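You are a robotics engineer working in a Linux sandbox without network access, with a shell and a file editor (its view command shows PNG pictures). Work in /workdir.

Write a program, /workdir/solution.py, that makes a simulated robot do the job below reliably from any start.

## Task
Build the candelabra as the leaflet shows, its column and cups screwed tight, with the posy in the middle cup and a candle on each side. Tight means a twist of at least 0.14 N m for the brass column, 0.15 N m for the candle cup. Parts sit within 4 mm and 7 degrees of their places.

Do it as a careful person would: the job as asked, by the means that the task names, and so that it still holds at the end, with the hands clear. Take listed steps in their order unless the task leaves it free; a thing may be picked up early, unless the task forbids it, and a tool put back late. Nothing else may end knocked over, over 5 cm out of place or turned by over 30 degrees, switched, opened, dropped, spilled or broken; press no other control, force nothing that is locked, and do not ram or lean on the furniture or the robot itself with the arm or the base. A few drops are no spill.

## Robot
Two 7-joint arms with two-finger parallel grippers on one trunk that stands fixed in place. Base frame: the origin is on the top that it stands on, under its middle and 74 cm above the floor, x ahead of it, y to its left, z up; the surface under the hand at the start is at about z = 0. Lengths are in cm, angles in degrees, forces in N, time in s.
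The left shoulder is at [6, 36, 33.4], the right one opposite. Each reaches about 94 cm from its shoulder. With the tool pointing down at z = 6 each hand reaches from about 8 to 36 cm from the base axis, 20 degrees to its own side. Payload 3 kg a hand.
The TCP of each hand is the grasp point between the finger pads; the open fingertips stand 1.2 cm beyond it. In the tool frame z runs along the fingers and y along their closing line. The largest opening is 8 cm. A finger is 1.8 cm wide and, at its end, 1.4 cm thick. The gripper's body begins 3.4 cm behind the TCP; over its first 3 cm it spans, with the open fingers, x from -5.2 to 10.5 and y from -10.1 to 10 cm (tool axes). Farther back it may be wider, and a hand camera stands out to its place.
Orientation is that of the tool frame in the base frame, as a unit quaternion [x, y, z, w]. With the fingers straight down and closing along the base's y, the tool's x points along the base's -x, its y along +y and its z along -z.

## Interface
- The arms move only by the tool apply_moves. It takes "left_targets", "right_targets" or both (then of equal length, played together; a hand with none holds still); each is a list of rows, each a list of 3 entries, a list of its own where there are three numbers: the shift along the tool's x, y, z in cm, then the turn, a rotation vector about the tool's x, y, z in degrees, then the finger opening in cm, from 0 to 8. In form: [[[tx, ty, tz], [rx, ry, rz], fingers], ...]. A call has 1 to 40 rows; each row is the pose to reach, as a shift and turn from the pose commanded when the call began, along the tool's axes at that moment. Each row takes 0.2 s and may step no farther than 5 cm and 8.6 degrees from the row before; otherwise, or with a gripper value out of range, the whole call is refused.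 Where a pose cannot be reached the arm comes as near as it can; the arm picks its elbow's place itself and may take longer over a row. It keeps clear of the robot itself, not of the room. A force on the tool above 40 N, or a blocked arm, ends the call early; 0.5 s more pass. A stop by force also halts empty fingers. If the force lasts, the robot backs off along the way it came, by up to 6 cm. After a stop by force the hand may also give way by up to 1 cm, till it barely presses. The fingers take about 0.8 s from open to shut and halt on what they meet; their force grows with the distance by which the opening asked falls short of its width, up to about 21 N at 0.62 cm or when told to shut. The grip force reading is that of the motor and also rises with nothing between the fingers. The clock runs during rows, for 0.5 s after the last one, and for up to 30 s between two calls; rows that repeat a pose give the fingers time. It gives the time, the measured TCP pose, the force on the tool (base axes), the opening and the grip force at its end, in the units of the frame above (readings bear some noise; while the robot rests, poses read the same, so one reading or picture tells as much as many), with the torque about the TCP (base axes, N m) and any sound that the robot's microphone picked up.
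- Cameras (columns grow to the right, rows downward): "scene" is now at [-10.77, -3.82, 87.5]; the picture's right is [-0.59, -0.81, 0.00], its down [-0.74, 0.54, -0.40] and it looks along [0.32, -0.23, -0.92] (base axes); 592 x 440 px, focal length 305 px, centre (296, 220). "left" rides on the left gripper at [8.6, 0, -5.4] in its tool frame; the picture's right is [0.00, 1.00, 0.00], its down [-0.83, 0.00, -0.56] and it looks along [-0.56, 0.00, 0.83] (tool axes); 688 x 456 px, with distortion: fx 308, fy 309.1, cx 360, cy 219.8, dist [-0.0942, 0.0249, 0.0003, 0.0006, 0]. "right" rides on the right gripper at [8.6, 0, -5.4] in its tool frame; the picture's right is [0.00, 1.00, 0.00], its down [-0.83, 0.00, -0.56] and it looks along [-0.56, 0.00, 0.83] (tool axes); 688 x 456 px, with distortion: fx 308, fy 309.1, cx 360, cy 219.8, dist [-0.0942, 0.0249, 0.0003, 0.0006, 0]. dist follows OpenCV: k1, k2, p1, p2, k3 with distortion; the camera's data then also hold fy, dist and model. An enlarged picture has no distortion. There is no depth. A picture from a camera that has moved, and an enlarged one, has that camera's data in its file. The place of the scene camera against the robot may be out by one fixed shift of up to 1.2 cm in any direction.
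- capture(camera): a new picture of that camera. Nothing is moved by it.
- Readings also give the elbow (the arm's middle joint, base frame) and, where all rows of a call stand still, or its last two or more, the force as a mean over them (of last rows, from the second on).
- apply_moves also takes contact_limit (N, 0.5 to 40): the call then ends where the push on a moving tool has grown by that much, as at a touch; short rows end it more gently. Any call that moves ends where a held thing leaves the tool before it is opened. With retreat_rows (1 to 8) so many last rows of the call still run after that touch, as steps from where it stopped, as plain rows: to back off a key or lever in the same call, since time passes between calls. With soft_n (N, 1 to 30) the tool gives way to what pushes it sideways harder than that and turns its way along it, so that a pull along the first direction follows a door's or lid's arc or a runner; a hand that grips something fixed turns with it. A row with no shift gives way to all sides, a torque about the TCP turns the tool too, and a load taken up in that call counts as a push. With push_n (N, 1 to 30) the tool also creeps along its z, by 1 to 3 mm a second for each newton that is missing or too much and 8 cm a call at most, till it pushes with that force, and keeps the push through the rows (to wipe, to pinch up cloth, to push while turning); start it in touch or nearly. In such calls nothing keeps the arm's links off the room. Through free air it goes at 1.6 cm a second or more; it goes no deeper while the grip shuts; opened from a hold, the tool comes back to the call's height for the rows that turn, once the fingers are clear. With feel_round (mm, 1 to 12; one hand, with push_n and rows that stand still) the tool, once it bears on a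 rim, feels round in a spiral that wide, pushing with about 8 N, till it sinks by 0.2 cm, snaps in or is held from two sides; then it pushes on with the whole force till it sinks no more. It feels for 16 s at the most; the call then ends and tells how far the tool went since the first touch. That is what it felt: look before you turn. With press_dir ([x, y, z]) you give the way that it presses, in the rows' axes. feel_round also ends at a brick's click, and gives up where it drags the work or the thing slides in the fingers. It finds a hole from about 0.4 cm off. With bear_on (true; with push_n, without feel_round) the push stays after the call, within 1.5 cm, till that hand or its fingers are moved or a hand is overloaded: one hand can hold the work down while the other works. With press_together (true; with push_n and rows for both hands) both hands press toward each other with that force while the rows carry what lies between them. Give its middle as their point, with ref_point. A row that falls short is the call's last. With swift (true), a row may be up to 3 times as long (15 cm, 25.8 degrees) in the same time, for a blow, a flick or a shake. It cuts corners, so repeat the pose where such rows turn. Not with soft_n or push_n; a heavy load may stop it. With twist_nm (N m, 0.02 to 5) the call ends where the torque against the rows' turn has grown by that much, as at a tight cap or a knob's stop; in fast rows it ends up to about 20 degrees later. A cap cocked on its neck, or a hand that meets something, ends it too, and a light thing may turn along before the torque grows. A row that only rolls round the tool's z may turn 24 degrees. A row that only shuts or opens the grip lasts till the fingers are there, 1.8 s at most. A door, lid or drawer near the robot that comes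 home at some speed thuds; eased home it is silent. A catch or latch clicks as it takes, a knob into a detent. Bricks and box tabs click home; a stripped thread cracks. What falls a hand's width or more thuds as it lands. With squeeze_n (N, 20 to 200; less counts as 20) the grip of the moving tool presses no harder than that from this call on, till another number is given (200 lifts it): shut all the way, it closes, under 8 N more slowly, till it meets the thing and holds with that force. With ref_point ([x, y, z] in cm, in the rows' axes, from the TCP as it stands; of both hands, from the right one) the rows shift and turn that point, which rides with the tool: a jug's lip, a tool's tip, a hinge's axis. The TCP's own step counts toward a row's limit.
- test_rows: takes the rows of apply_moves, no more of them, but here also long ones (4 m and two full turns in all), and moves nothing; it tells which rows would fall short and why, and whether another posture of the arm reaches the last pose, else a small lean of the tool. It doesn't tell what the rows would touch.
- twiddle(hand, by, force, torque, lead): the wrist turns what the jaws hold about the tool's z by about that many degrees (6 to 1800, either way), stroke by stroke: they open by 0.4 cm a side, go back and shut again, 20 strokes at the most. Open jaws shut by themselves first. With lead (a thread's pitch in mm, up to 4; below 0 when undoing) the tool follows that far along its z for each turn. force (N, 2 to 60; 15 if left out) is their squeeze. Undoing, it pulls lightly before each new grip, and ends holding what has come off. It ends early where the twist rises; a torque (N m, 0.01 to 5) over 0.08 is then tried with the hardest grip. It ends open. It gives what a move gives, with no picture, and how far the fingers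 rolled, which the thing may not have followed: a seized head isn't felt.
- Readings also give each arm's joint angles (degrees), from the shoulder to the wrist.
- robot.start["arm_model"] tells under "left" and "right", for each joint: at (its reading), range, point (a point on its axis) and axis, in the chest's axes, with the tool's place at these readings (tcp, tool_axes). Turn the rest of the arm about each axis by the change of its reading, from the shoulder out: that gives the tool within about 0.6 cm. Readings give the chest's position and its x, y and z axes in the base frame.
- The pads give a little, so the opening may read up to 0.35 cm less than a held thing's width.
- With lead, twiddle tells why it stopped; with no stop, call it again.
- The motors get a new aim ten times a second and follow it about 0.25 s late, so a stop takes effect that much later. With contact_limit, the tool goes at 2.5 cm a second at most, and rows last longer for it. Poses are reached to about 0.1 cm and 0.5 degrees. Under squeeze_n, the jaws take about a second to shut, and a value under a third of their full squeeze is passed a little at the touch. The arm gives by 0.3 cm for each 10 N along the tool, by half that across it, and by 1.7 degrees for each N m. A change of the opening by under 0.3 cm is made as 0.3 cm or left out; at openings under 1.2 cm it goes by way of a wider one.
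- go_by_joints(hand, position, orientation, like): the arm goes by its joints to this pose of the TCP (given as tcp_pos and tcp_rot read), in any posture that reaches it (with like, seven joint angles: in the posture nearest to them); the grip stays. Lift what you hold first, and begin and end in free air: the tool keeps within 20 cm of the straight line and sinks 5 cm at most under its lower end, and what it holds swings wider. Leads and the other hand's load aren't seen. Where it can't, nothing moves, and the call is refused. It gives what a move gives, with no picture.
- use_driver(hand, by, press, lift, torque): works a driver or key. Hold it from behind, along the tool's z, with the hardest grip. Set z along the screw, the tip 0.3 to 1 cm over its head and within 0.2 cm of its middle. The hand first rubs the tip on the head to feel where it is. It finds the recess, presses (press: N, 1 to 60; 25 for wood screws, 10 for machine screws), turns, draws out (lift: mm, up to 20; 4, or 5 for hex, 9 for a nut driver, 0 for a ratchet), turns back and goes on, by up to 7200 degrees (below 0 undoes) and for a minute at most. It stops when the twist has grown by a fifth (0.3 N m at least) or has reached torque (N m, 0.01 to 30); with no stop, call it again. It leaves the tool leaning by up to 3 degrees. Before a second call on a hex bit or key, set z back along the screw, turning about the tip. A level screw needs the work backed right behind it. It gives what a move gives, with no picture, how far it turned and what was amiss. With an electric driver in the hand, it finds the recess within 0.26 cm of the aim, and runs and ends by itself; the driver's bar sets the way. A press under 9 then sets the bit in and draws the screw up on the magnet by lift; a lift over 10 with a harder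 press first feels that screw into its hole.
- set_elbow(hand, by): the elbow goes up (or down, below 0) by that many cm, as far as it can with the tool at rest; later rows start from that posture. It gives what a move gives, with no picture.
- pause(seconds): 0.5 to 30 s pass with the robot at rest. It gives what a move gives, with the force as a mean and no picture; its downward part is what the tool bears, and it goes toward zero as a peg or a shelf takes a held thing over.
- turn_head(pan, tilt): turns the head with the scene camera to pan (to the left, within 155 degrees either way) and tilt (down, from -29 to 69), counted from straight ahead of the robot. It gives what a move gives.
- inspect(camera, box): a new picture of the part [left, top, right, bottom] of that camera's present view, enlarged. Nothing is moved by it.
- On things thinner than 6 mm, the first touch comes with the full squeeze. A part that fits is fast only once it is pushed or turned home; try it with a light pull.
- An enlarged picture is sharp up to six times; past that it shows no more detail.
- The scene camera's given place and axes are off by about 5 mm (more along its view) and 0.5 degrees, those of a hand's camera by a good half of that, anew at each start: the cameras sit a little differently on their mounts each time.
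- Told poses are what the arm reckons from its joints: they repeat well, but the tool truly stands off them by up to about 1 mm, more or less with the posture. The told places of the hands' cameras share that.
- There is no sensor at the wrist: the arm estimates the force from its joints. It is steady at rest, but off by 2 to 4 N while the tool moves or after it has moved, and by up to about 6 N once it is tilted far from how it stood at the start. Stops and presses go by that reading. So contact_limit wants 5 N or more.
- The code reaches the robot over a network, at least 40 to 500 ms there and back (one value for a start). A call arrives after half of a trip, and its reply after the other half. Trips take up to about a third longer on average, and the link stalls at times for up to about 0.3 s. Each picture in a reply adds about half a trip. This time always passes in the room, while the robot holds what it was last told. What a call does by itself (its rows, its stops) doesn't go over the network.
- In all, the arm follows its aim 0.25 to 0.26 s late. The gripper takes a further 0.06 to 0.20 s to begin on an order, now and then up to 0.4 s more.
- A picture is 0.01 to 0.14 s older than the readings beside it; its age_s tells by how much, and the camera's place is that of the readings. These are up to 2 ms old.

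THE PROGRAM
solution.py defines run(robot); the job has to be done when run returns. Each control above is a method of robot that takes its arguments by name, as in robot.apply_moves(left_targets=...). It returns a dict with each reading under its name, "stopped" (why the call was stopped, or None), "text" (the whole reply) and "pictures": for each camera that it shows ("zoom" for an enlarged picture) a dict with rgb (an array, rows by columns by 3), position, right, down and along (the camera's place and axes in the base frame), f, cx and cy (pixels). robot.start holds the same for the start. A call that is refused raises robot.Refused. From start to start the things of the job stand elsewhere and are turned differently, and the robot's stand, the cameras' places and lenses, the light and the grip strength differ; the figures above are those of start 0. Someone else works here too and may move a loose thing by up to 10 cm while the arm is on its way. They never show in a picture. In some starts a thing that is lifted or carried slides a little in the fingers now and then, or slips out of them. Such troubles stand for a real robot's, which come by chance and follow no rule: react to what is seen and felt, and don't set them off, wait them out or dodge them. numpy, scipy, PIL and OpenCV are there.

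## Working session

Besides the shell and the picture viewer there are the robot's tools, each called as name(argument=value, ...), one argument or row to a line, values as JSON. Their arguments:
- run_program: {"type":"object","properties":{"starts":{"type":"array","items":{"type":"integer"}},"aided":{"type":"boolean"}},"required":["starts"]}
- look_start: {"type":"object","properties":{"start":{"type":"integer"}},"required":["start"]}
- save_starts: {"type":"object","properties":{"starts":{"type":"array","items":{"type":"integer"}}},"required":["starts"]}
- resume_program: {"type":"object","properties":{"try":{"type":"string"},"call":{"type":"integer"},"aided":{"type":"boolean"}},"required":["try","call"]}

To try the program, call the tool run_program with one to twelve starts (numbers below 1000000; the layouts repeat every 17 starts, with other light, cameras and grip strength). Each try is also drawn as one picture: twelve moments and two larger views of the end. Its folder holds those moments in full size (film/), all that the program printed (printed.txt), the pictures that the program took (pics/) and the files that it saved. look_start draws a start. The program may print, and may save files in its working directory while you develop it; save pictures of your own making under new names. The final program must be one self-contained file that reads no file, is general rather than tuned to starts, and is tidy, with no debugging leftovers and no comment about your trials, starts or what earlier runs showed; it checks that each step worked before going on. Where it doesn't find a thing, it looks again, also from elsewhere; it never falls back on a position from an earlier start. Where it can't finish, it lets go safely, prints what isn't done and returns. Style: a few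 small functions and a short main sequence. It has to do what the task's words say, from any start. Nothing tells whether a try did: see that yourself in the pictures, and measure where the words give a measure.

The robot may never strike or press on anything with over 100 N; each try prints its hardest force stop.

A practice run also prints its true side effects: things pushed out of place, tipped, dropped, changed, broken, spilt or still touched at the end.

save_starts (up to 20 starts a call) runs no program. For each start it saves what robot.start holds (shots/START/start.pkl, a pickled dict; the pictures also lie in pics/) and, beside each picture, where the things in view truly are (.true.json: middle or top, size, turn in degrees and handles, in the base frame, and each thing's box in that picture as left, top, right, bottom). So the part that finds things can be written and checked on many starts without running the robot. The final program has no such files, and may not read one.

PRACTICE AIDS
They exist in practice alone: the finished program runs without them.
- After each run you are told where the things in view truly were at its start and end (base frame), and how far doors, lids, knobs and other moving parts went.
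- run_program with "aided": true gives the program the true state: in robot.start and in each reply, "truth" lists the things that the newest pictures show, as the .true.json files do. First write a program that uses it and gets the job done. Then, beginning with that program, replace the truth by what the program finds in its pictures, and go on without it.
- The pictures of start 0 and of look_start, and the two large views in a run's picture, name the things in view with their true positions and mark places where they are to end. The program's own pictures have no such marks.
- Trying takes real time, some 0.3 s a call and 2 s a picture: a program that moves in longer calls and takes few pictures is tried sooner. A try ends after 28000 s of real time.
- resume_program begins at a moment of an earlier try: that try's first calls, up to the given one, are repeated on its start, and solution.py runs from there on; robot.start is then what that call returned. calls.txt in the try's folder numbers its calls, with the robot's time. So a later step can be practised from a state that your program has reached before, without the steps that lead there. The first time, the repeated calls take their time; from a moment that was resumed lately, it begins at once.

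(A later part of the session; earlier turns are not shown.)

```bash
cd /workdir; ls; wc -l src/*; cat src/a_geom.py src/b_shapes.py src/c_arm.py
```

```text
build
dev
pics
py
runs
shots
solution.py
src
start0
   89 src/a_geom.py
  116 src/b_shapes.py
   97 src/c_arm.py
  241 src/d_see.py
  139 src/e_move.py
  212 src/f_plan.py
   49 src/g_look.py
  145 src/h_find.py
   89 src/i_scene.py
  339 src/j_grips.py
  343 src/k_work.py
   77 src/z_main.py
 1936 total
"""Build the candelabra: column, branch, drip dishes, cups, posy and candles. Lengths in cm."""
import functools
import itertools
import math
from dataclasses import dataclass, replace

import cv2
import numpy as np
from scipy import ndimage
from scipy.optimize import least_squares
from scipy.spatial import cKDTree
from scipy.spatial.transform import Rotation

UP = np.array([0.0, 0.0, 1.0])
RANDOM = np.random.default_rng(0)


def trace(*words):  # DEV
    print(*words)  # DEV


class Failed(Exception):
    """A step did not work."""


# ---------------------------------------------------------------- geometry

def norm(v):
    return np.linalg.norm(v, axis=-1)


def unit(v):
    return np.asarray(v, float) / np.maximum(norm(v), 1e-9)[..., None]


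def shift(x=0.0, y=0.0, z=0.0):
    """Translation as a 4 x 4 matrix; arrays give an array of them."""
    T = np.tile(np.eye(4), np.shape(x + y + z) + (1, 1))
    T[..., 0, 3], T[..., 1, 3], T[..., 2, 3] = x, y, z
    return T


def turn(axis, degrees):
    """Rotation about x, y or z as a 4 x 4 matrix; an array of angles gives an array of them."""
    a = np.radians(degrees)
    i, j = {'x': (1, 2), 'y': (2, 0), 'z': (0, 1)}[axis]
    T = np.tile(np.eye(4), np.shape(a) + (1, 1))
    T[..., i, i] = T[..., j, j] = np.cos(a)
    T[..., j, i], T[..., i, j] = np.sin(a), -np.sin(a)
    return T


def nudge(x):
    """The pose for a shift x[:3] and a rotation vector x[3:6] in degrees."""
    T = shift(*x[:3])
    T[:3, :3] = Rotation.from_rotvec(x[3:6], degrees=True).as_matrix()
    return T


def between(A, B):
    """The six numbers that nudge pose A into pose B."""
    D = np.linalg.inv(A) @ B
    return np.r_[D[:3, 3], Rotation.from_matrix(D[:3, :3]).as_rotvec(degrees=True)]


def carry(T, points):
    return points @ np.swapaxes(T[..., :3, :3], -1, -2) + T[..., None, :3, 3]


def angle(a, b):
    return math.degrees(math.acos(np.clip(unit(a) @ unit(b), -1, 1)))


def bearing(v):
    return math.degrees(math.atan2(v[1], v[0]))


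def pointing(origin, z):
    """A pose at origin whose z axis is z, reached by the shortest turn."""
    axis = np.cross(UP, z) if angle(UP, z) < 179 else [1, 0, 0]
    return nudge(np.r_[origin, unit(axis) * angle(UP, z)])


def tool_down(heading, lean=0.0):
    """Fingers down, camera toward the heading; a positive lean raises the camera side."""
    return turn('z', heading) @ turn('x', 180) @ turn('y', lean)


inv = np.linalg.inv


# ---------------------------------------------------------------- the parts' shapes (z up from the underside)

def circle(radius, z, n=40):
    a = np.arange(n) * 2 * np.pi / n
    return np.column_stack([radius * np.cos(a), radius * np.sin(a), np.full(n, z)])


def lathe(profile, x=0.0):
    """Convex pieces of a turned body, from (radius, z) pairs."""
    return [np.vstack([circle(*a), circle(*b)]) + (x, 0, 0) for a, b in zip(profile, profile[1:]) if a[1] != b[1]]


def tube(path, radius):
    """Convex pieces of a bent rod, from (x, z) pairs."""
    ends = np.insert(np.array(path, float), 1, 0, axis=1)
    return [carry(pointing(a, b - a), lathe([(radius, -0.08), (radius, norm(b - a) + 0.08)])[0])
            for a, b in zip(ends, ends[1:])]


def block(length, width, height):
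    """The one convex piece of a block."""
    corners = np.array([(-1, -1), (1, -1), (1, 1), (-1, 1)]) * [length / 2, width / 2]
    loop = np.vstack([np.linspace(a, b, 48, endpoint=False) for a, b in zip(corners, np.roll(corners, -1, 0))])
    return [np.vstack([np.insert(loop, 2, z, axis=1) for z in (0, height)])]


def thinned(points, cell):
    return points[np.unique(np.round(points / cell), axis=0, return_index=True)[1]]


def filled(pieces):
    """Points that fill convex pieces, those on the surface first."""
    loops = [a + (b - a) * t for piece in pieces for a, b in [np.split(piece, 2)]
             for t in np.linspace(0, 1, 2 + int(norm(b[0] - a[0]) / 0.4))]
    inner = [loop.mean(0) + (loop - loop.mean(0)) * t for loop in loops
             for t in np.arange(0, 1, 0.4 / norm(loop - loop.mean(0)).max())]
    return thinned(np.vstack(loops + inner), 0.35)


@dataclass(eq=False)
class Shape:
    name: str
    colour: str
    pieces: list  # convex point sets
    rings: list  # sharp circular edges: (x, radius, z, the way that their face looks along z)
    rests: list  # how it may be found: (tilt, height of what it rests on)
    lying: float = None  # its tilt when it is laid down
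    round: bool = True
    blooms: list = ()  # pieces that only take up room

    def __post_init__(self):
        self.body, self.cloud = filled(self.pieces), filled([*self.pieces, *self.blooms])
        self.height = self.cloud[:, 2].max()

    def rested(self, tilt, level=0.0):
        """Its pose at rest, with its middle over the origin."""
        pose = turn('x', tilt) @ shift(z=-self.height / 2)
        return shift(z=level - carry(pose, self.cloud)[:, 2].min()) @ pose


@dataclass(eq=False)
class Thing:
    shape: Shape
    pose: np.ndarray
    close: bool = False  # whether it was seen from close by

    @property
    def cloud(self):
        return carry(self.pose, self.shape.cloud)

    @property
    def middle(self):
        return (self.pose @ shift(z=self.shape.height / 2))[:3, 3]

    @property
    def tilt(self):
        return angle(self.pose[:3, 2], UP)

    @property
    def pieces(self):
        return [carry(self.pose, piece) for piece in [*self.shape.pieces, *self.shape.blooms]]


ARM_X, SEAT_Z, PEG, BOSS_Z, CUP_FLOOR = 8.8, 6.1, 2.1, 2.6, 1.3
BEND = [(0.8, 4.1), (3.1, 4.45), (6.25, 2.9), (8.1, 3.1), (8.7, 3.7), (ARM_X, 5.1)]
SEAT = [(0.55, 5.1), (1.2, 5.87), (1.2, SEAT_Z), (0.3, SEAT_Z), (0.3, 6.93), (0.2, 7.05)]
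HUB = [(0.6, 0), (0.8, 0.2), (0.8, PEG), (1.25, PEG), (1.25, 2.6), (0.9, 2.9), (0.9, 5.5)] + SEAT[1:]
STUDS = (0.0, -ARM_X, ARM_X)

BOSS = Shape('boss', 'brass', lathe([(1.5, 2.0), (1.5, BOSS_Z), (0.4, BOSS_Z), (0.4, 3.3), (0.3, 3.4)]),
             [(0, 1.5, BOSS_Z, 1), (0, 0.3, 3.4, 1)], [])
FOOT = Shape('foot', 'brass', lathe([(5.6, 0), (5.6, 0.72), (5.52, 0.82), (1.5, 2.0)]) + BOSS.pieces,
             [(0, 5.56, 0.8, 1)] + BOSS.rings, [(0, 0)])
COLUMN = Shape('column', 'brass', lathe([(1.5, 0), (1.5, 0.5), (1.05, 1.0), (0.95, 1.4), (1.2, 2.8), (0.95, 4.2),
                                         (1.3, 4.8), (1.3, 7.0)]),
               [(0, 1.3, 7.0, 1), (0, 0.95, 7.0, 1), (0, 1.5, 0, -1)], [(92, 0), (0, 0), (180, 0), (92, 0.8)], 92)
BRANCH = Shape('branch', 'brass', lathe(HUB) + lathe(SEAT, -ARM_X) + lathe(SEAT, ARM_X) + tube(BEND, 0.42)
               + tube([(-x, z) for x, z in BEND], 0.42),
               [(x, r, z, 1) for x in STUDS for r, z in ((1.2, SEAT_Z), (0.2, 7.05))],
               [(0, 0), (0, 0.9), (92, 0)], 92, round=False)
DISH = Shape('dish', 'brass', lathe([(1.2, 0), (2.6, 0.45), (2.6, 1.1)]),
             [(0, 2.6, 1.1, 1), (0, 2.44, 1.1, 1), (0, 0.36, 0.25, 1), (0, 1.2, 0, -1), (0, 0.36, 0, -1)],
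             [(0, 1.6), (0, 0), (0, 0.8), (0, 3), (180, 0), (180, 0.8)], 80)
CUP = Shape('cup', 'brass', lathe([(1.1, 0), (1.1, 0.5), (1.45, 1.1), (1.45, 3.4)]),
            [(0, 1.45, 3.4, 1), (0, 1.2, 3.4, 1), (0, 1.1, 0, -1)], [(0, 0), (0, 0.8), (90, 0), (90, 0.8), (180, 0)], 90)
CANDLE = Shape('candle', 'wax', lathe([(0.9, 0), (1.05, 0.2), (1.05, 10.6), (0.3, 12.0)]), [],
               [(0, 0.8), (0, 0), (90, 0), (90, 0.8)], 90)
POSY = Shape('posy', 'flower', lathe([(0.85, 0), (1.05, 0.25), (1.05, 5.0)]), [], [(78, 0), (0, 0), (0, 0.8)], 78,
             blooms=lathe([(1.0, 5.0), (1.4, 6.0), (2.3, 6.3), (2.45, 7.6), (1.0, 9.4)]))
SEAT_TOP = Shape('seat', 'brass', lathe(SEAT), [(0, 1.2, SEAT_Z, 1), (0, 0.2, 7.05, 1)], [])
STUD = Shape('stud', 'brass', lathe([(0.3, 0.3), (0.3, 0.83), (0.2, 0.95)]), [(0, 0.2, 0.95, 1)], [])  # over a dish
STANDS = [Shape(name, 'wood', block(*size), [], [(0, 0)], round=False) for name, size in (
    ('board', (12.4, 19.6, 0.8)), ('candle block', (6, 19, 3)), ('branch holder', (12, 5.6, 3)))]
KIT = [FOOT, BRANCH, DISH, DISH, DISH, COLUMN, CUP, CUP, CUP, CANDLE, CANDLE, POSY]


# ---------------------------------------------------------------- the arms' model

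def hand_balls(gap):
    """Balls (x, y, z, radius) in the tool frame that fill the gripper."""
    fingers = [(x, s * (gap / 2 + y), z, r) for s in (-1, 1) for x, y, z, r in (
        (-0.3, 0.7, 0.4, 0.7), (0.3, 0.7, 0.4, 0.7), (-0.3, 0.7, -0.4, 0.7), (0.3, 0.7, -0.4, 0.7),
        (0, 1.5, -1.6, 1.0), (0, 1.8, -2.9, 1.2))]
    fingers += [(x, s * (gap / 2 + y), 0.9, 0.15) for s in (-1, 1) for x in (-0.75, 0.75) for y in (0.15, 1.1)]
    palm = [(0, y, -5.7, 2.3) for y in np.linspace(-8.2, 8.2, 9)]
    back = [(0, y, -8.3, 2.7) for y in np.linspace(-7.6, 7.6, 5)]
    fittings = [(8.9, y, -6.6, 2.2) for y in (-0.7, 0.7)] + [(5.5, 0, -8.2, 1.5)]
    fittings += [(-4.1, y, z, 1.6) for y in (-1, 1) for z in (-5.4, -7.7)]
    wrist = [(0, 0, z, 5.0) for z in (-14.5, -19.5, -24.5)]
    return np.array(fingers + palm + back + fittings + wrist, float)


PALM = [20, 24, 28, 29, 33, 34, 35, 41, 42, 43]  # the outermost of those balls behind the fingers


class Chain:
    """Forward and closed-form inverse kinematics of one arm, with the sizes that the robot tells."""

    RADII = np.array([6.7, 6.7, 6.7, 6.7, 6.5, 6.5, 6.0, 6.0, 5.8, 5.2, 4.2, 4.2, 5.0, 5.3])
    SHOULDER, ELBOW, FOREARM, BEYOND = slice(0, 4), slice(6, 8), slice(9, None), slice(6, None)

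    def __init__(self, start, name):
        model = start['arm_model'][name]
        p = np.array(model['point'])
        self.shoulder = p[1] @ np.array(start['chest axes']) + start['chest position']
        self.side = np.sign(self.shoulder[1])  # the arms are mirror images
        self.sign = np.array([np.sign(model['axis'][0][2]), 1] * 4)[:7]
        self.low, self.high = np.sort(np.array(model['range']) * self.sign[:, None], axis=1).T
        crank = norm(p[3] - p[2])
        self.upper = np.array([crank, 0, norm(p[2] - p[1])])
        self.fore = np.array([-crank, 0, math.sqrt(norm(p[4] - p[3]) ** 2 - crank ** 2)])
        x, y, z = (model['tcp'] - p[5]) @ np.array(model['tool_axes']).T
        self.tip = shift(-math.hypot(x, y), 0, z)

    def frames(self, q):
        """Poses of the upper arm, the forearm (at the wrist) and the tool."""
        q = np.moveaxis(q, -1, 0)
        upper = shift(*self.shoulder) @ turn('z', q[0]) @ turn('y', q[1]) @ turn('z', q[2])
        fore = upper @ shift(*self.upper) @ turn('y', q[3]) @ shift(*self.fore) @ turn('z', q[4])
        return upper, fore, fore @ turn('y', q[5]) @ self.tip @ turn('z', q[6])

    def balls(self, q):
        """Middles of the balls (RADII) that fill the links from the shoulder to the wrist."""
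        swung, (upper, fore, _) = shift(*self.shoulder) @ turn('z', q[..., 0]), self.frames(q)
        links = [(swung, [(0, 8, -1.5), (0, -7.6, 0.5), (0, 4.6, -6.2)]), (swung @ turn('y', q[..., 1]), [(0, 4.7, 4.7)]),
                 (upper, [(0, 0, 14), (0, 0, 24), self.upper + (0, 5, 0), self.upper - (0, 5, 0)]),
                 (fore, [(0, 0, -32), (0, 0, -24), (0, -5.5, -16), (0, -8, -8), (0, -7.5, 0), (0, 0, 0)])]
        return np.concatenate([carry(pose, np.array(balls) * [1, self.side, 1]) for pose, balls in links], axis=-2)

    def solve(self, poses, step=5.0):
        """All postures for the poses, over a sweep of the last joint: (index of the pose, joints)."""
        sweep = np.arange(self.low[6] + 4, self.high[6] - 3, step)
        index, q7 = np.repeat(np.arange(len(poses)), len(sweep)), np.tile(sweep, len(poses))
        wrist = poses[index] @ turn('z', -q7) @ inv(self.tip)
        reach, y6 = wrist[:, :3, 3] - self.shoulder, wrist[:, :3, 1]
        a, b, u = norm(self.upper), norm(self.fore), unit(reach)
        bend = (norm(reach) ** 2 - a * a - b * b) / (2 * a * b)
        q4 = np.degrees(np.arccos(bend.clip(-1, 1))) + bearing(self.upper[[2, 0]]) - bearing(self.fore[[2, 0]])
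        v = self.upper + turn('y', q4)[:, :3, :3] @ self.fore
        droop = np.degrees(np.arctan2(v[:, 0], v[:, 2]))
        along = (u * y6).sum(1)
        side = y6 - along[:, None] * u
        c = -along / np.tan(np.radians(q4 - droop)) / np.maximum(norm(side), 1e-9)
        k = np.flatnonzero((abs(bend) < 1) & (abs(c) < 1))
        k, way = np.tile(k, 2), np.repeat([1, -1], len(k))
        e = c[k, None] * unit(side[k]) + (way * np.sqrt(1 - c[k] ** 2))[:, None] * np.cross(u[k], unit(side[k]))
        R = np.stack([e, np.cross(u[k], e), u[k]], -1) @ turn('y', -droop[k])[:, :3, :3]
        W = np.swapaxes(R @ turn('y', q4[k])[:, :3, :3], 1, 2) @ wrist[k, :3, :3]
        q = np.degrees([np.arctan2(R[:, 1, 2], R[:, 0, 2]), np.arccos(R[:, 2, 2].clip(-1, 1)),
                        np.arctan2(R[:, 2, 1], -R[:, 2, 0]), np.radians(q4[k]), np.arctan2(-W[:, 0, 1], W[:, 1, 1]),
                        np.arctan2(-W[:, 2, 0], W[:, 2, 2]), np.radians(q7[k])]).T
        flipped = q * [1, -1, 1, 1, 1, 1, 1] - np.sign(q) * [180, 0, 180, 0, 0, 0, 0]
        q, index = np.vstack([q, flipped]), np.tile(index[k], 2)
        good = self.slack(q).min(1) > 1.5
        return index[good], q[good]

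    def slack(self, q):
        return np.minimum(q - self.low, self.high - q)

    def follow(self, q, poses):
        """The joints that reach the poses from postures q by the least motion, and how far they miss."""
        for _ in range(7):
            tools = self.frames(q[:, None] + np.vstack([np.zeros(7), 0.1 * np.eye(7)]))[2]
            rows = (tools[..., :3, :] * [20, 20, 20, 1]).reshape(len(q), 8, 12)
            miss = (poses[:, :3] * [20, 20, 20, 1]).reshape(-1, 12) - rows[:, 0]
            J = (rows[:, 1:] - rows[:, :1]) / 0.1
            damping = 1e-4 + 0.3 * np.exp(-self.slack(q) / 1.5)
            normal = J @ np.swapaxes(J, 1, 2) + damping[..., None] * np.eye(7)
            q = q + np.linalg.solve(normal, J @ miss[..., None])[..., 0].clip(-15, 15)
            q = q.clip(self.low + 0.5, self.high - 0.5)
        return q, norm(miss)
```

```bash
cd /workdir; cat src/e_move.py src/f_plan.py
```

```text
# ---------------------------------------------------------------- the robot

class Rig:
    """The robot with its latest readings."""

    def __init__(self, robot):
        self.robot, self.now = robot, dict(robot.start)
        self.arms = [Arm(self, 'left'), Arm(self, 'right')]

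    def call(self, control, **arguments):
        try:
            reply = getattr(self.robot, control)(**arguments)
        except self.robot.Refused as refusal:
            raise Failed(f'{control} was refused: {refusal}')
        self.now.update(reply)
        log_call(control, arguments, reply)  # DEV
        return reply


class Arm:
    """One arm: its readings, its camera and its simple moves. Poses are 4 x 4, in the base frame."""

    def __init__(self, rig, name):
        self.rig, self.name, self.chain = rig, name, Chain(rig.robot.start, name)
        self.side = self.chain.side
        self.aim, self.opening, self.strayed = self.measured, 8.0, False
        self.load = None  # the Thing in the fingers, posed in the tool frame
        self.lens, self.mount, self.cast = rig.robot.start['pictures'][name], MOUNT, (0.0, 0.0)

    @property
    def other(self):
        return next(arm for arm in self.rig.arms if arm is not self)

    def reading(self, what):
        return np.array(self.rig.now[f'{self.name}_{what}'], float)

    @property
    def measured(self):
        turned = Rotation.from_quat(self.reading('tcp_rot')).as_rotvec(degrees=True)
        return nudge(np.r_[self.reading('tcp_pos'), turned])

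    @property
    def pose(self):
        """The aim where the tool has reached it, as that is free of the readings' noise."""
        lag = between(self.aim, self.measured)
        return self.aim if norm(lag[:3]) < 0.15 and norm(lag[3:]) < 0.5 else self.measured

    @property
    def joints(self):
        return self.reading('joint angles') * self.chain.sign

    @property
    def gap(self):
        return float(self.reading('finger_gap'))

    def is_at(self, pose, within):
        lag = between(self.measured, pose)
        return norm(lag[:3]) < within and norm(lag[3:]) < 6

    def rows(self, steps):
        return {f'{self.name}_targets': [[list(map(float, x[:3])), list(map(float, x[3:])), self.opening] for x in steps]}

    def play(self, steps, **options):
        """Play rows given as six-number nudges from the present aim; gives the reason of a stop, or None."""
        stop = self.rig.call('apply_moves', **self.rows(steps), **options)['stopped']
        lag = between(self.measured, self.aim @ nudge(steps[-1]))
        astray = bool(stop) or 'push_n' in options or norm(lag[:3]) > 1.0 or norm(lag[3:]) > 4
        freed = self.strayed and norm(steps[-1][:3]) > 1.5
        self.aim = self.measured if astray or freed else self.aim @ nudge(steps[-1])
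        self.strayed = astray or self.strayed and not freed
        return stop

    def steps_to(self, pose, pace=3.0):
        x = between(self.aim, pose)
        count = min(40, 1 + int(max(norm(x[:3]) / pace, norm(x[3:]) / 8.0)))
        return [x * (i + 1) / count for i in range(count)]

    def line(self, pose, pace=3.0, **options):
        """Go straight to the pose, at pace cm a row."""
        return self.play(self.steps_to(pose, pace), **options)

    def through(self, poses, **options):
        """Go through a dense row of poses."""
        steps = np.array([between(self.aim, pose) for pose in poses])
        moves = np.diff(steps, axis=0, prepend=0)
        stride = max(1, int(1 / max(norm(moves[:, :3]).max() / 3, norm(moves[:, 3:]).max() / 7, 0.05)))
        return self.play(steps[::-stride][::-1], **options)

    def grip(self, opening, **options):
        self.opening = min(float(opening), 8.0)
        return self.play([np.zeros(6)], **options)

    def swing(self, q):
        """Go by the joints to the posture q."""
        pose = self.chain.frames(q)[2]
        stop = self.rig.call('go_by_joints', hand=self.name, position=pose[:3, 3].tolist(),
                             orientation=Rotation.from_matrix(pose[:3, :3]).as_quat().tolist(),
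                             like=(q * self.chain.sign).tolist())['stopped']
        self.aim, self.strayed = self.measured if stop else pose, bool(stop)
        return stop

    def view(self, data, pose, load):
        """The camera's picture with the tool at the pose; the fingers and the load cover their parts of it."""
        picture = Picture(data, pose @ self.mount, self.cast)
        if load:
            picture.covered = cv2.dilate(picture.paint([carry(pose, piece) for piece in load.pieces]), np.ones((15, 15)))
        picture.paint([carry(pose, piece) for piece in finger_pieces(self.gap)], picture.covered)
        return picture

    def picture(self, points=None, past_load=True):
        """A picture of the hand camera, enlarged round the points if there are any."""
        if points is None:
            data = self.rig.call('capture', camera=self.name)['pictures'][self.name]
        else:
            box = frame_for(Picture(self.lens, self.pose @ self.mount), points)
            data = self.rig.call('inspect', camera=self.name, box=box)['pictures']['zoom']
        return self.view(data, self.pose, past_load and self.load)

    def calibrate(self):
        """Find the camera's true mount and its colour cast from the open, grey fingers."""
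        pads = [carry(self.pose, piece) for piece in finger_pieces(self.gap)[::2]]
        pictures = [self.picture()] + [self.picture(np.vstack([pad + 0.5, pad - 0.5])) for pad in pads]
        for picture in pictures:
            picture.covered[:] = 0
        self.mount, quality = true_mount(pictures, self.gap)
        trace(self.name, 'mount', between(MOUNT, self.mount).round(2), round(quality, 2))
        grey = np.vstack([np.linspace((0.9, s * 5.25, -0.8), (0.9, s * 5.9, -3), 20) for s in (-1, 1)])
        self.cast = [np.median(lookup(tint, pictures[0].project(grey))) for tint in (pictures[0].red, pictures[0].yellow)]


def frame_for(view, points):
    """The box, of the picture's own proportions, that holds the points with a margin."""
    u = view.project(np.asarray(points, float)).clip(0, view.size)
    share = np.clip((1.12 * np.ptp(u, axis=0) / view.size).max(), 1 / 6, 1)
    size = np.round(share * view.size)
    corner = np.round((u.min(0) + u.max(0) - size) / 2).clip(0, view.size - size)
    return [int(v) for v in np.r_[corner, corner + size]]


# ---------------------------------------------------------------- planning

MAST = np.array([(1.3 - 0.19 * z, 0, z, 2.0) for z in range(9, 80, 2)] + [(-12, 0, 88, 11)])
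PEDESTAL = np.array([(0, 0, 2.3, 5.8), (0, 0, 5.8, 4.1)])
MAST_FOOT = lathe([(5.2, 0), (5.2, 3.5), (4.4, 3.6), (4.4, 5.5), (2.8, 5.6), (2.8, 8.7)]) + [
    block(18.6, 4.5, 2)[0] + (-1.8, 0, 8.7)]
LEVERS = np.array([1, 1, 0.8, 0.8, 0.5, 0.5, 0.3])  # how much each joint moves the hand


def base_balls(arm):
    """Balls that fill the arm's base, with the berth that the robot keeps from it."""
    return np.array([(0, 0, 3, 9.6), (0, 0, 7, 9.6), (0, 0, 11.4, 9.8), (-9.5, -2.3, 6, 7.3), (-9.5, 2.3, 6, 7.3),
                     (0, 0, 18, 7.4), (0, 0, 25.3, 7.0)]) + np.r_[arm.chain.shoulder[:2], 0, 0]


def arm_balls(arm, q):
    """Balls that fill the arm and its hand in the posture q."""
    hand = hand_balls(arm.gap)
    return np.vstack([np.column_stack([arm.chain.balls(q), Chain.RADII + 1]), base_balls(arm),
                      np.column_stack([carry(arm.chain.frames(q)[2], hand[:, :3]), hand[:, 3]])])


def rest_posture(arm, spot=np.zeros(2)):
    """A high posture that leaves room for work at the spot. Close by, the arm stands tall and edge on."""
    away = spot[:2] - arm.chain.shoulder[:2]
    if norm(away) > 29:
        return np.array([arm.side * 90, -38, 0, 135, 0, 92, -45.0])
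    return np.array([arm.side * min((arm.side * bearing(away) + 10) % 180 - 10, 155), 0, 0, 35, 0, 140, -45.0])


def gap_to(balls, middles, radii):
    """The gap between each of the balls (middles, radii) and the nearest of the given ones, up to 8."""
    gaps = np.full(middles.shape[:-1], 8.0)
    if middles.size:
        points = middles.reshape(-1, 3)
        outside = norm(balls[:, :3] - balls[:, :3].clip(points.min(0), points.max(0))) - balls[:, 3]
        square = (middles ** 2).sum(-1)
        for ball in balls[outside < 8 + radii.max()]:
            apart = np.sqrt(abs(square - middles @ (2 * ball[:3]) + ball[:3] @ ball[:3]))
            gaps = np.minimum(gaps, apart - ball[3] - radii)
    return gaps


def least(costs, groups, count):
    """The indices of the so many least costs in each group."""
    order = np.lexsort([costs, groups])
    return order[np.arange(len(order)) - np.searchsorted(groups[order], groups[order]) < count]


@dataclass(eq=False)
class Plan:
    cost: float
    option: int
    poses: np.ndarray
    joints: np.ndarray
    opening: float
    steadying: tuple = None  # the cup that the other hand is to hold, and that hand's plan


class Space:
    """What one arm has to keep clear of. Ease is clearance in units of the least that each piece needs.

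    Without an opening, the hand is taken as it is now, with its load.
    """

    def __init__(self, arm, obstacles, opening=None, margin=0.0, other=None):
        self.arm, self.chain = arm, arm.chain
        self.tree = cKDTree(obstacles, balanced_tree=False, compact_nodes=True)
        self.opening = arm.gap if opening is None else min(opening, 8.0)
        self.balls = hand_balls(self.opening)
        self.need = np.interp(-self.balls[:, 2], [1, 3, 6, 15], [0.12, 0.3, 0.45, 1.0]) + margin
        if opening is None and arm.load:
            load = thinned(arm.load.cloud, 1.2)
            self.balls = np.vstack([self.balls, np.column_stack([load, np.full(len(load), 0.3)])])
            self.need = np.r_[self.need, np.full(len(load), 0.2 + margin)]
        self.robot = np.vstack([MAST, PEDESTAL, arm_balls(arm.other, arm.other.joints if other is None else other)])
        self.base, self.margin, self.berth = base_balls(arm), margin, np.interp(margin, [-0.06, 0, 1.5], [0.7, 1.2, 2.2])

    def room(self, middles, radii):
        nearest = self.tree.query(middles, eps=0.02, distance_upper_bound=12)[0]
        return np.minimum(nearest, middles[..., 2]) - radii

    def hand_ease(self, poses):
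        middles, radii = carry(poses, self.balls[:, :3]), self.balls[:, 3]
        body = gap_to(np.vstack([self.robot, self.base]), middles, radii) / self.berth
        return np.minimum(self.room(middles, radii) / self.need, body).min(-1)

    def link_ease(self, q):
        middles, radii, hand = self.chain.balls(q), Chain.RADII, self.balls[PALM]
        outer = np.concatenate([middles[..., Chain.FOREARM, :], carry(self.chain.frames(q)[2], hand[:, :3])], axis=-2)
        sizes = np.r_[radii[Chain.FOREARM], hand[:, 3]]
        folded = norm(outer[..., None, :] - middles[..., None, Chain.SHOULDER, :]) - sizes[:, None] - radii[Chain.SHOULDER]
        body = [folded.min((-2, -1)), gap_to(self.robot, middles, radii).min(-1),
                gap_to(self.base, middles[..., Chain.FOREARM, :], radii[Chain.FOREARM]).min(-1)]
        room = self.room(middles[..., Chain.BEYOND, :], radii[Chain.BEYOND]).min(-1)
        return np.minimum(np.min(body, axis=0) / self.berth, room / (1.3 + self.margin))

    def ease(self, q):
        return np.minimum(self.hand_ease(self.chain.frames(q)[2]), self.link_ease(q))

    def strain(self, q):
        """How awkward postures are: near their limits, stretched, with the wrist turned over or the elbow low."""
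        near = (np.array([1, 1, 1, 1, 1, 1, 0.7]) * 6 / (self.chain.slack(q) + 2)).sum(1)
        elbow = self.chain.balls(q)[:, Chain.ELBOW, 2].mean(1)
        return near + 2 * ramp(-q[:, 3], -55, -30) + 2 * ramp(-q[:, 5], -5, 20) + 2 * ramp(-elbow, -58, -20)

    def plans(self, options, costs=0.0, groups=None):
        """For each group of options the best that can be done. An option is a row of tool poses joined by straight
        moves, the tightest one first. Gives {group: Plan}."""
        groups = np.zeros(len(options), int) if groups is None else groups
        ease = self.hand_ease(options[:, 0])
        ease[ease >= 1] = self.hand_ease(options[ease >= 1]).min(1)
        costs = costs + 2.5 / np.clip(ease, 0.5, 8)
        clear = np.flatnonzero(ease >= 1)
        index, q = self.chain.solve(options[clear, 0], 8.0)
        if not len(q):
            return {}
        index = clear[index]
        cost = costs[index] + self.strain(q) + 0.001 * abs(q - self.arm.joints).sum(1)
        cost += 3.0 / np.clip(self.link_ease(q), 0.05, 5)
        best = least(cost, index, 4)
        best = best[least(cost[best], groups[index[best]], max(16, 200 // (groups.max() + 1)))]
        index, cost, path, good = index[best], cost[best], [q[best]], np.ones(len(best), bool)
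        for step in range(1, options.shape[1]):
            q, miss = self.chain.follow(path[-1], options[index, step])
            good &= (miss < 0.1) & (abs(q - path[-1]).max(1) < 60)
            cost += 0.7 * self.strain(q) / (options.shape[1] - 1)
            path.append(q)
        path = np.stack(path, 1)
        good &= self.link_ease(path).min(1) >= 1
        return {groups[index[k]]: Plan(cost[k], index[k], options[index[k]], path[k], self.opening)
                for k in np.argsort(-cost) if good[k]}

    def exits(self, q):
        """Rows of postures that lead from q into the open: upward, or back along the fingers and then upward."""
        def moved(q, by):
            for _ in range(3):
                q = self.chain.follow(q[None], (shift(*by / 3) @ self.chain.frames(q)[2])[None])[0][0]
            return q

        backs = [moved(q, -back * self.chain.frames(q)[2][:3, 2]) for back in (5, 11)]
        return [[q]] + [[q, moved(q, by * UP)] for by in (8, 16, 26)] + [[q, b, moved(b, 14 * UP)] for b in backs]

    def route(self, start, goal):
        """Postures from start to goal between which the joints can go straight, or None.

        Ways are grown from both ends till they meet. Near an end, as little room as there is at that end will do.
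        """
        ends = np.array([start, goal])
        tight, tools = np.minimum(self.ease(ends) - 0.03, 1.0), self.chain.frames(ends)[2][:, :3, 3]

        def clear(way):
            q = np.vstack([np.linspace(a, b, 2 + int(abs(b - a).max() / 3)) for a, b in zip(way, way[1:] or way)])
            away = norm(self.chain.frames(q)[2][:, None, :3, 3] - tools) + 0.1 * abs(q[:, None] - ends).max(-1)
            need = (tight + away / 18).min(1).clip(None, 1)
            return (self.ease(q[::4]) >= need[::4]).all() and (self.ease(q) >= need).all()

        def nearest(ways, q):
            return ways[np.argmin(norm((np.array([way[-1] for way in ways]) - q) * LEVERS))]

        def shortened(way):
            jump = next(k for k in range(len(way) - 1, 0, -1) if k == 1 or clear([way[0], way[k]]))
            return way[:1] + (shortened(way[jump:]) if jump < len(way) - 1 else way[-1:])

        if tight[1] < 0.1:
            return None
        trees = [[way for way in self.exits(q) if clear(way)] for q in ends]
        for out, back in sorted(itertools.product(*trees), key=lambda pair: len(pair[0] + pair[1])):
            if clear([out[-1], back[-1]]):
                return out + back[::-1]
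        for attempt in range(700):
            own, far = trees[attempt % 2], trees[1 - attempt % 2]
            aim = start + RANDOM.random() * (goal - start) + RANDOM.normal(0, 15 + attempt / 15, 7)
            way = nearest(own, aim)
            step = way[-1] + (aim - way[-1]) * min(1, RANDOM.uniform(8, 40) / norm((aim - way[-1]) * LEVERS))
            if self.chain.slack(step).min() > 3 and clear([way[-1], step]):
                own.append(way + [step])
                if clear([step, nearest(far, step)[-1]]):
                    return shortened((own[-1] + nearest(far, step)[::-1])[::1 - 2 * (attempt % 2)])


def hop(arm, goal):
    """Go straight by the joints, in short pieces; tells whether the arm kept to the postures asked."""
    count = math.ceil((abs(goal - arm.joints) / [45, 35, 45, 45, 50, 50, 85]).max())
    for q in np.linspace(arm.joints, goal, count + 1)[1:]:
        try:
            stop = arm.swing(q)
        except Failed as why:
            trace('refused', arm.name, arm.joints.round(), q.round(), arm.other.joints.round(), why)
            stop = arm.through(arm.chain.frames(np.linspace(arm.joints, q, 40))[2][1:], contact_limit=20)
        if stop and 'force' in stop:
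            raise Failed(f'the {arm.name} arm met something on its way')
        if stop or abs(arm.joints - q).max() > 12 or not arm.is_at(arm.chain.frames(q)[2], 1.5):
            trace('astray', arm.name, (arm.joints - q).round(), stop)
            return False
    return True


def go(arm, goal, obstacles):
    """Bring the arm to the posture along a clear route with the widest berth; plan anew where it strays."""
    for attempt in range(6):
        routes = (Space(arm, obstacles, margin=margin).route(arm.joints, goal) for margin in (1.5, 0.7, 0.1))
        route = next(filter(None, routes), None)
        if route and all(hop(arm, q) for q in route[1:]):
            return
        if (attempt or not route) and arm.is_at(arm.chain.frames(goal)[2], 0.5):
            return
        if not route:
            break
    raise Failed(f'no clear way for the {arm.name} arm')
```

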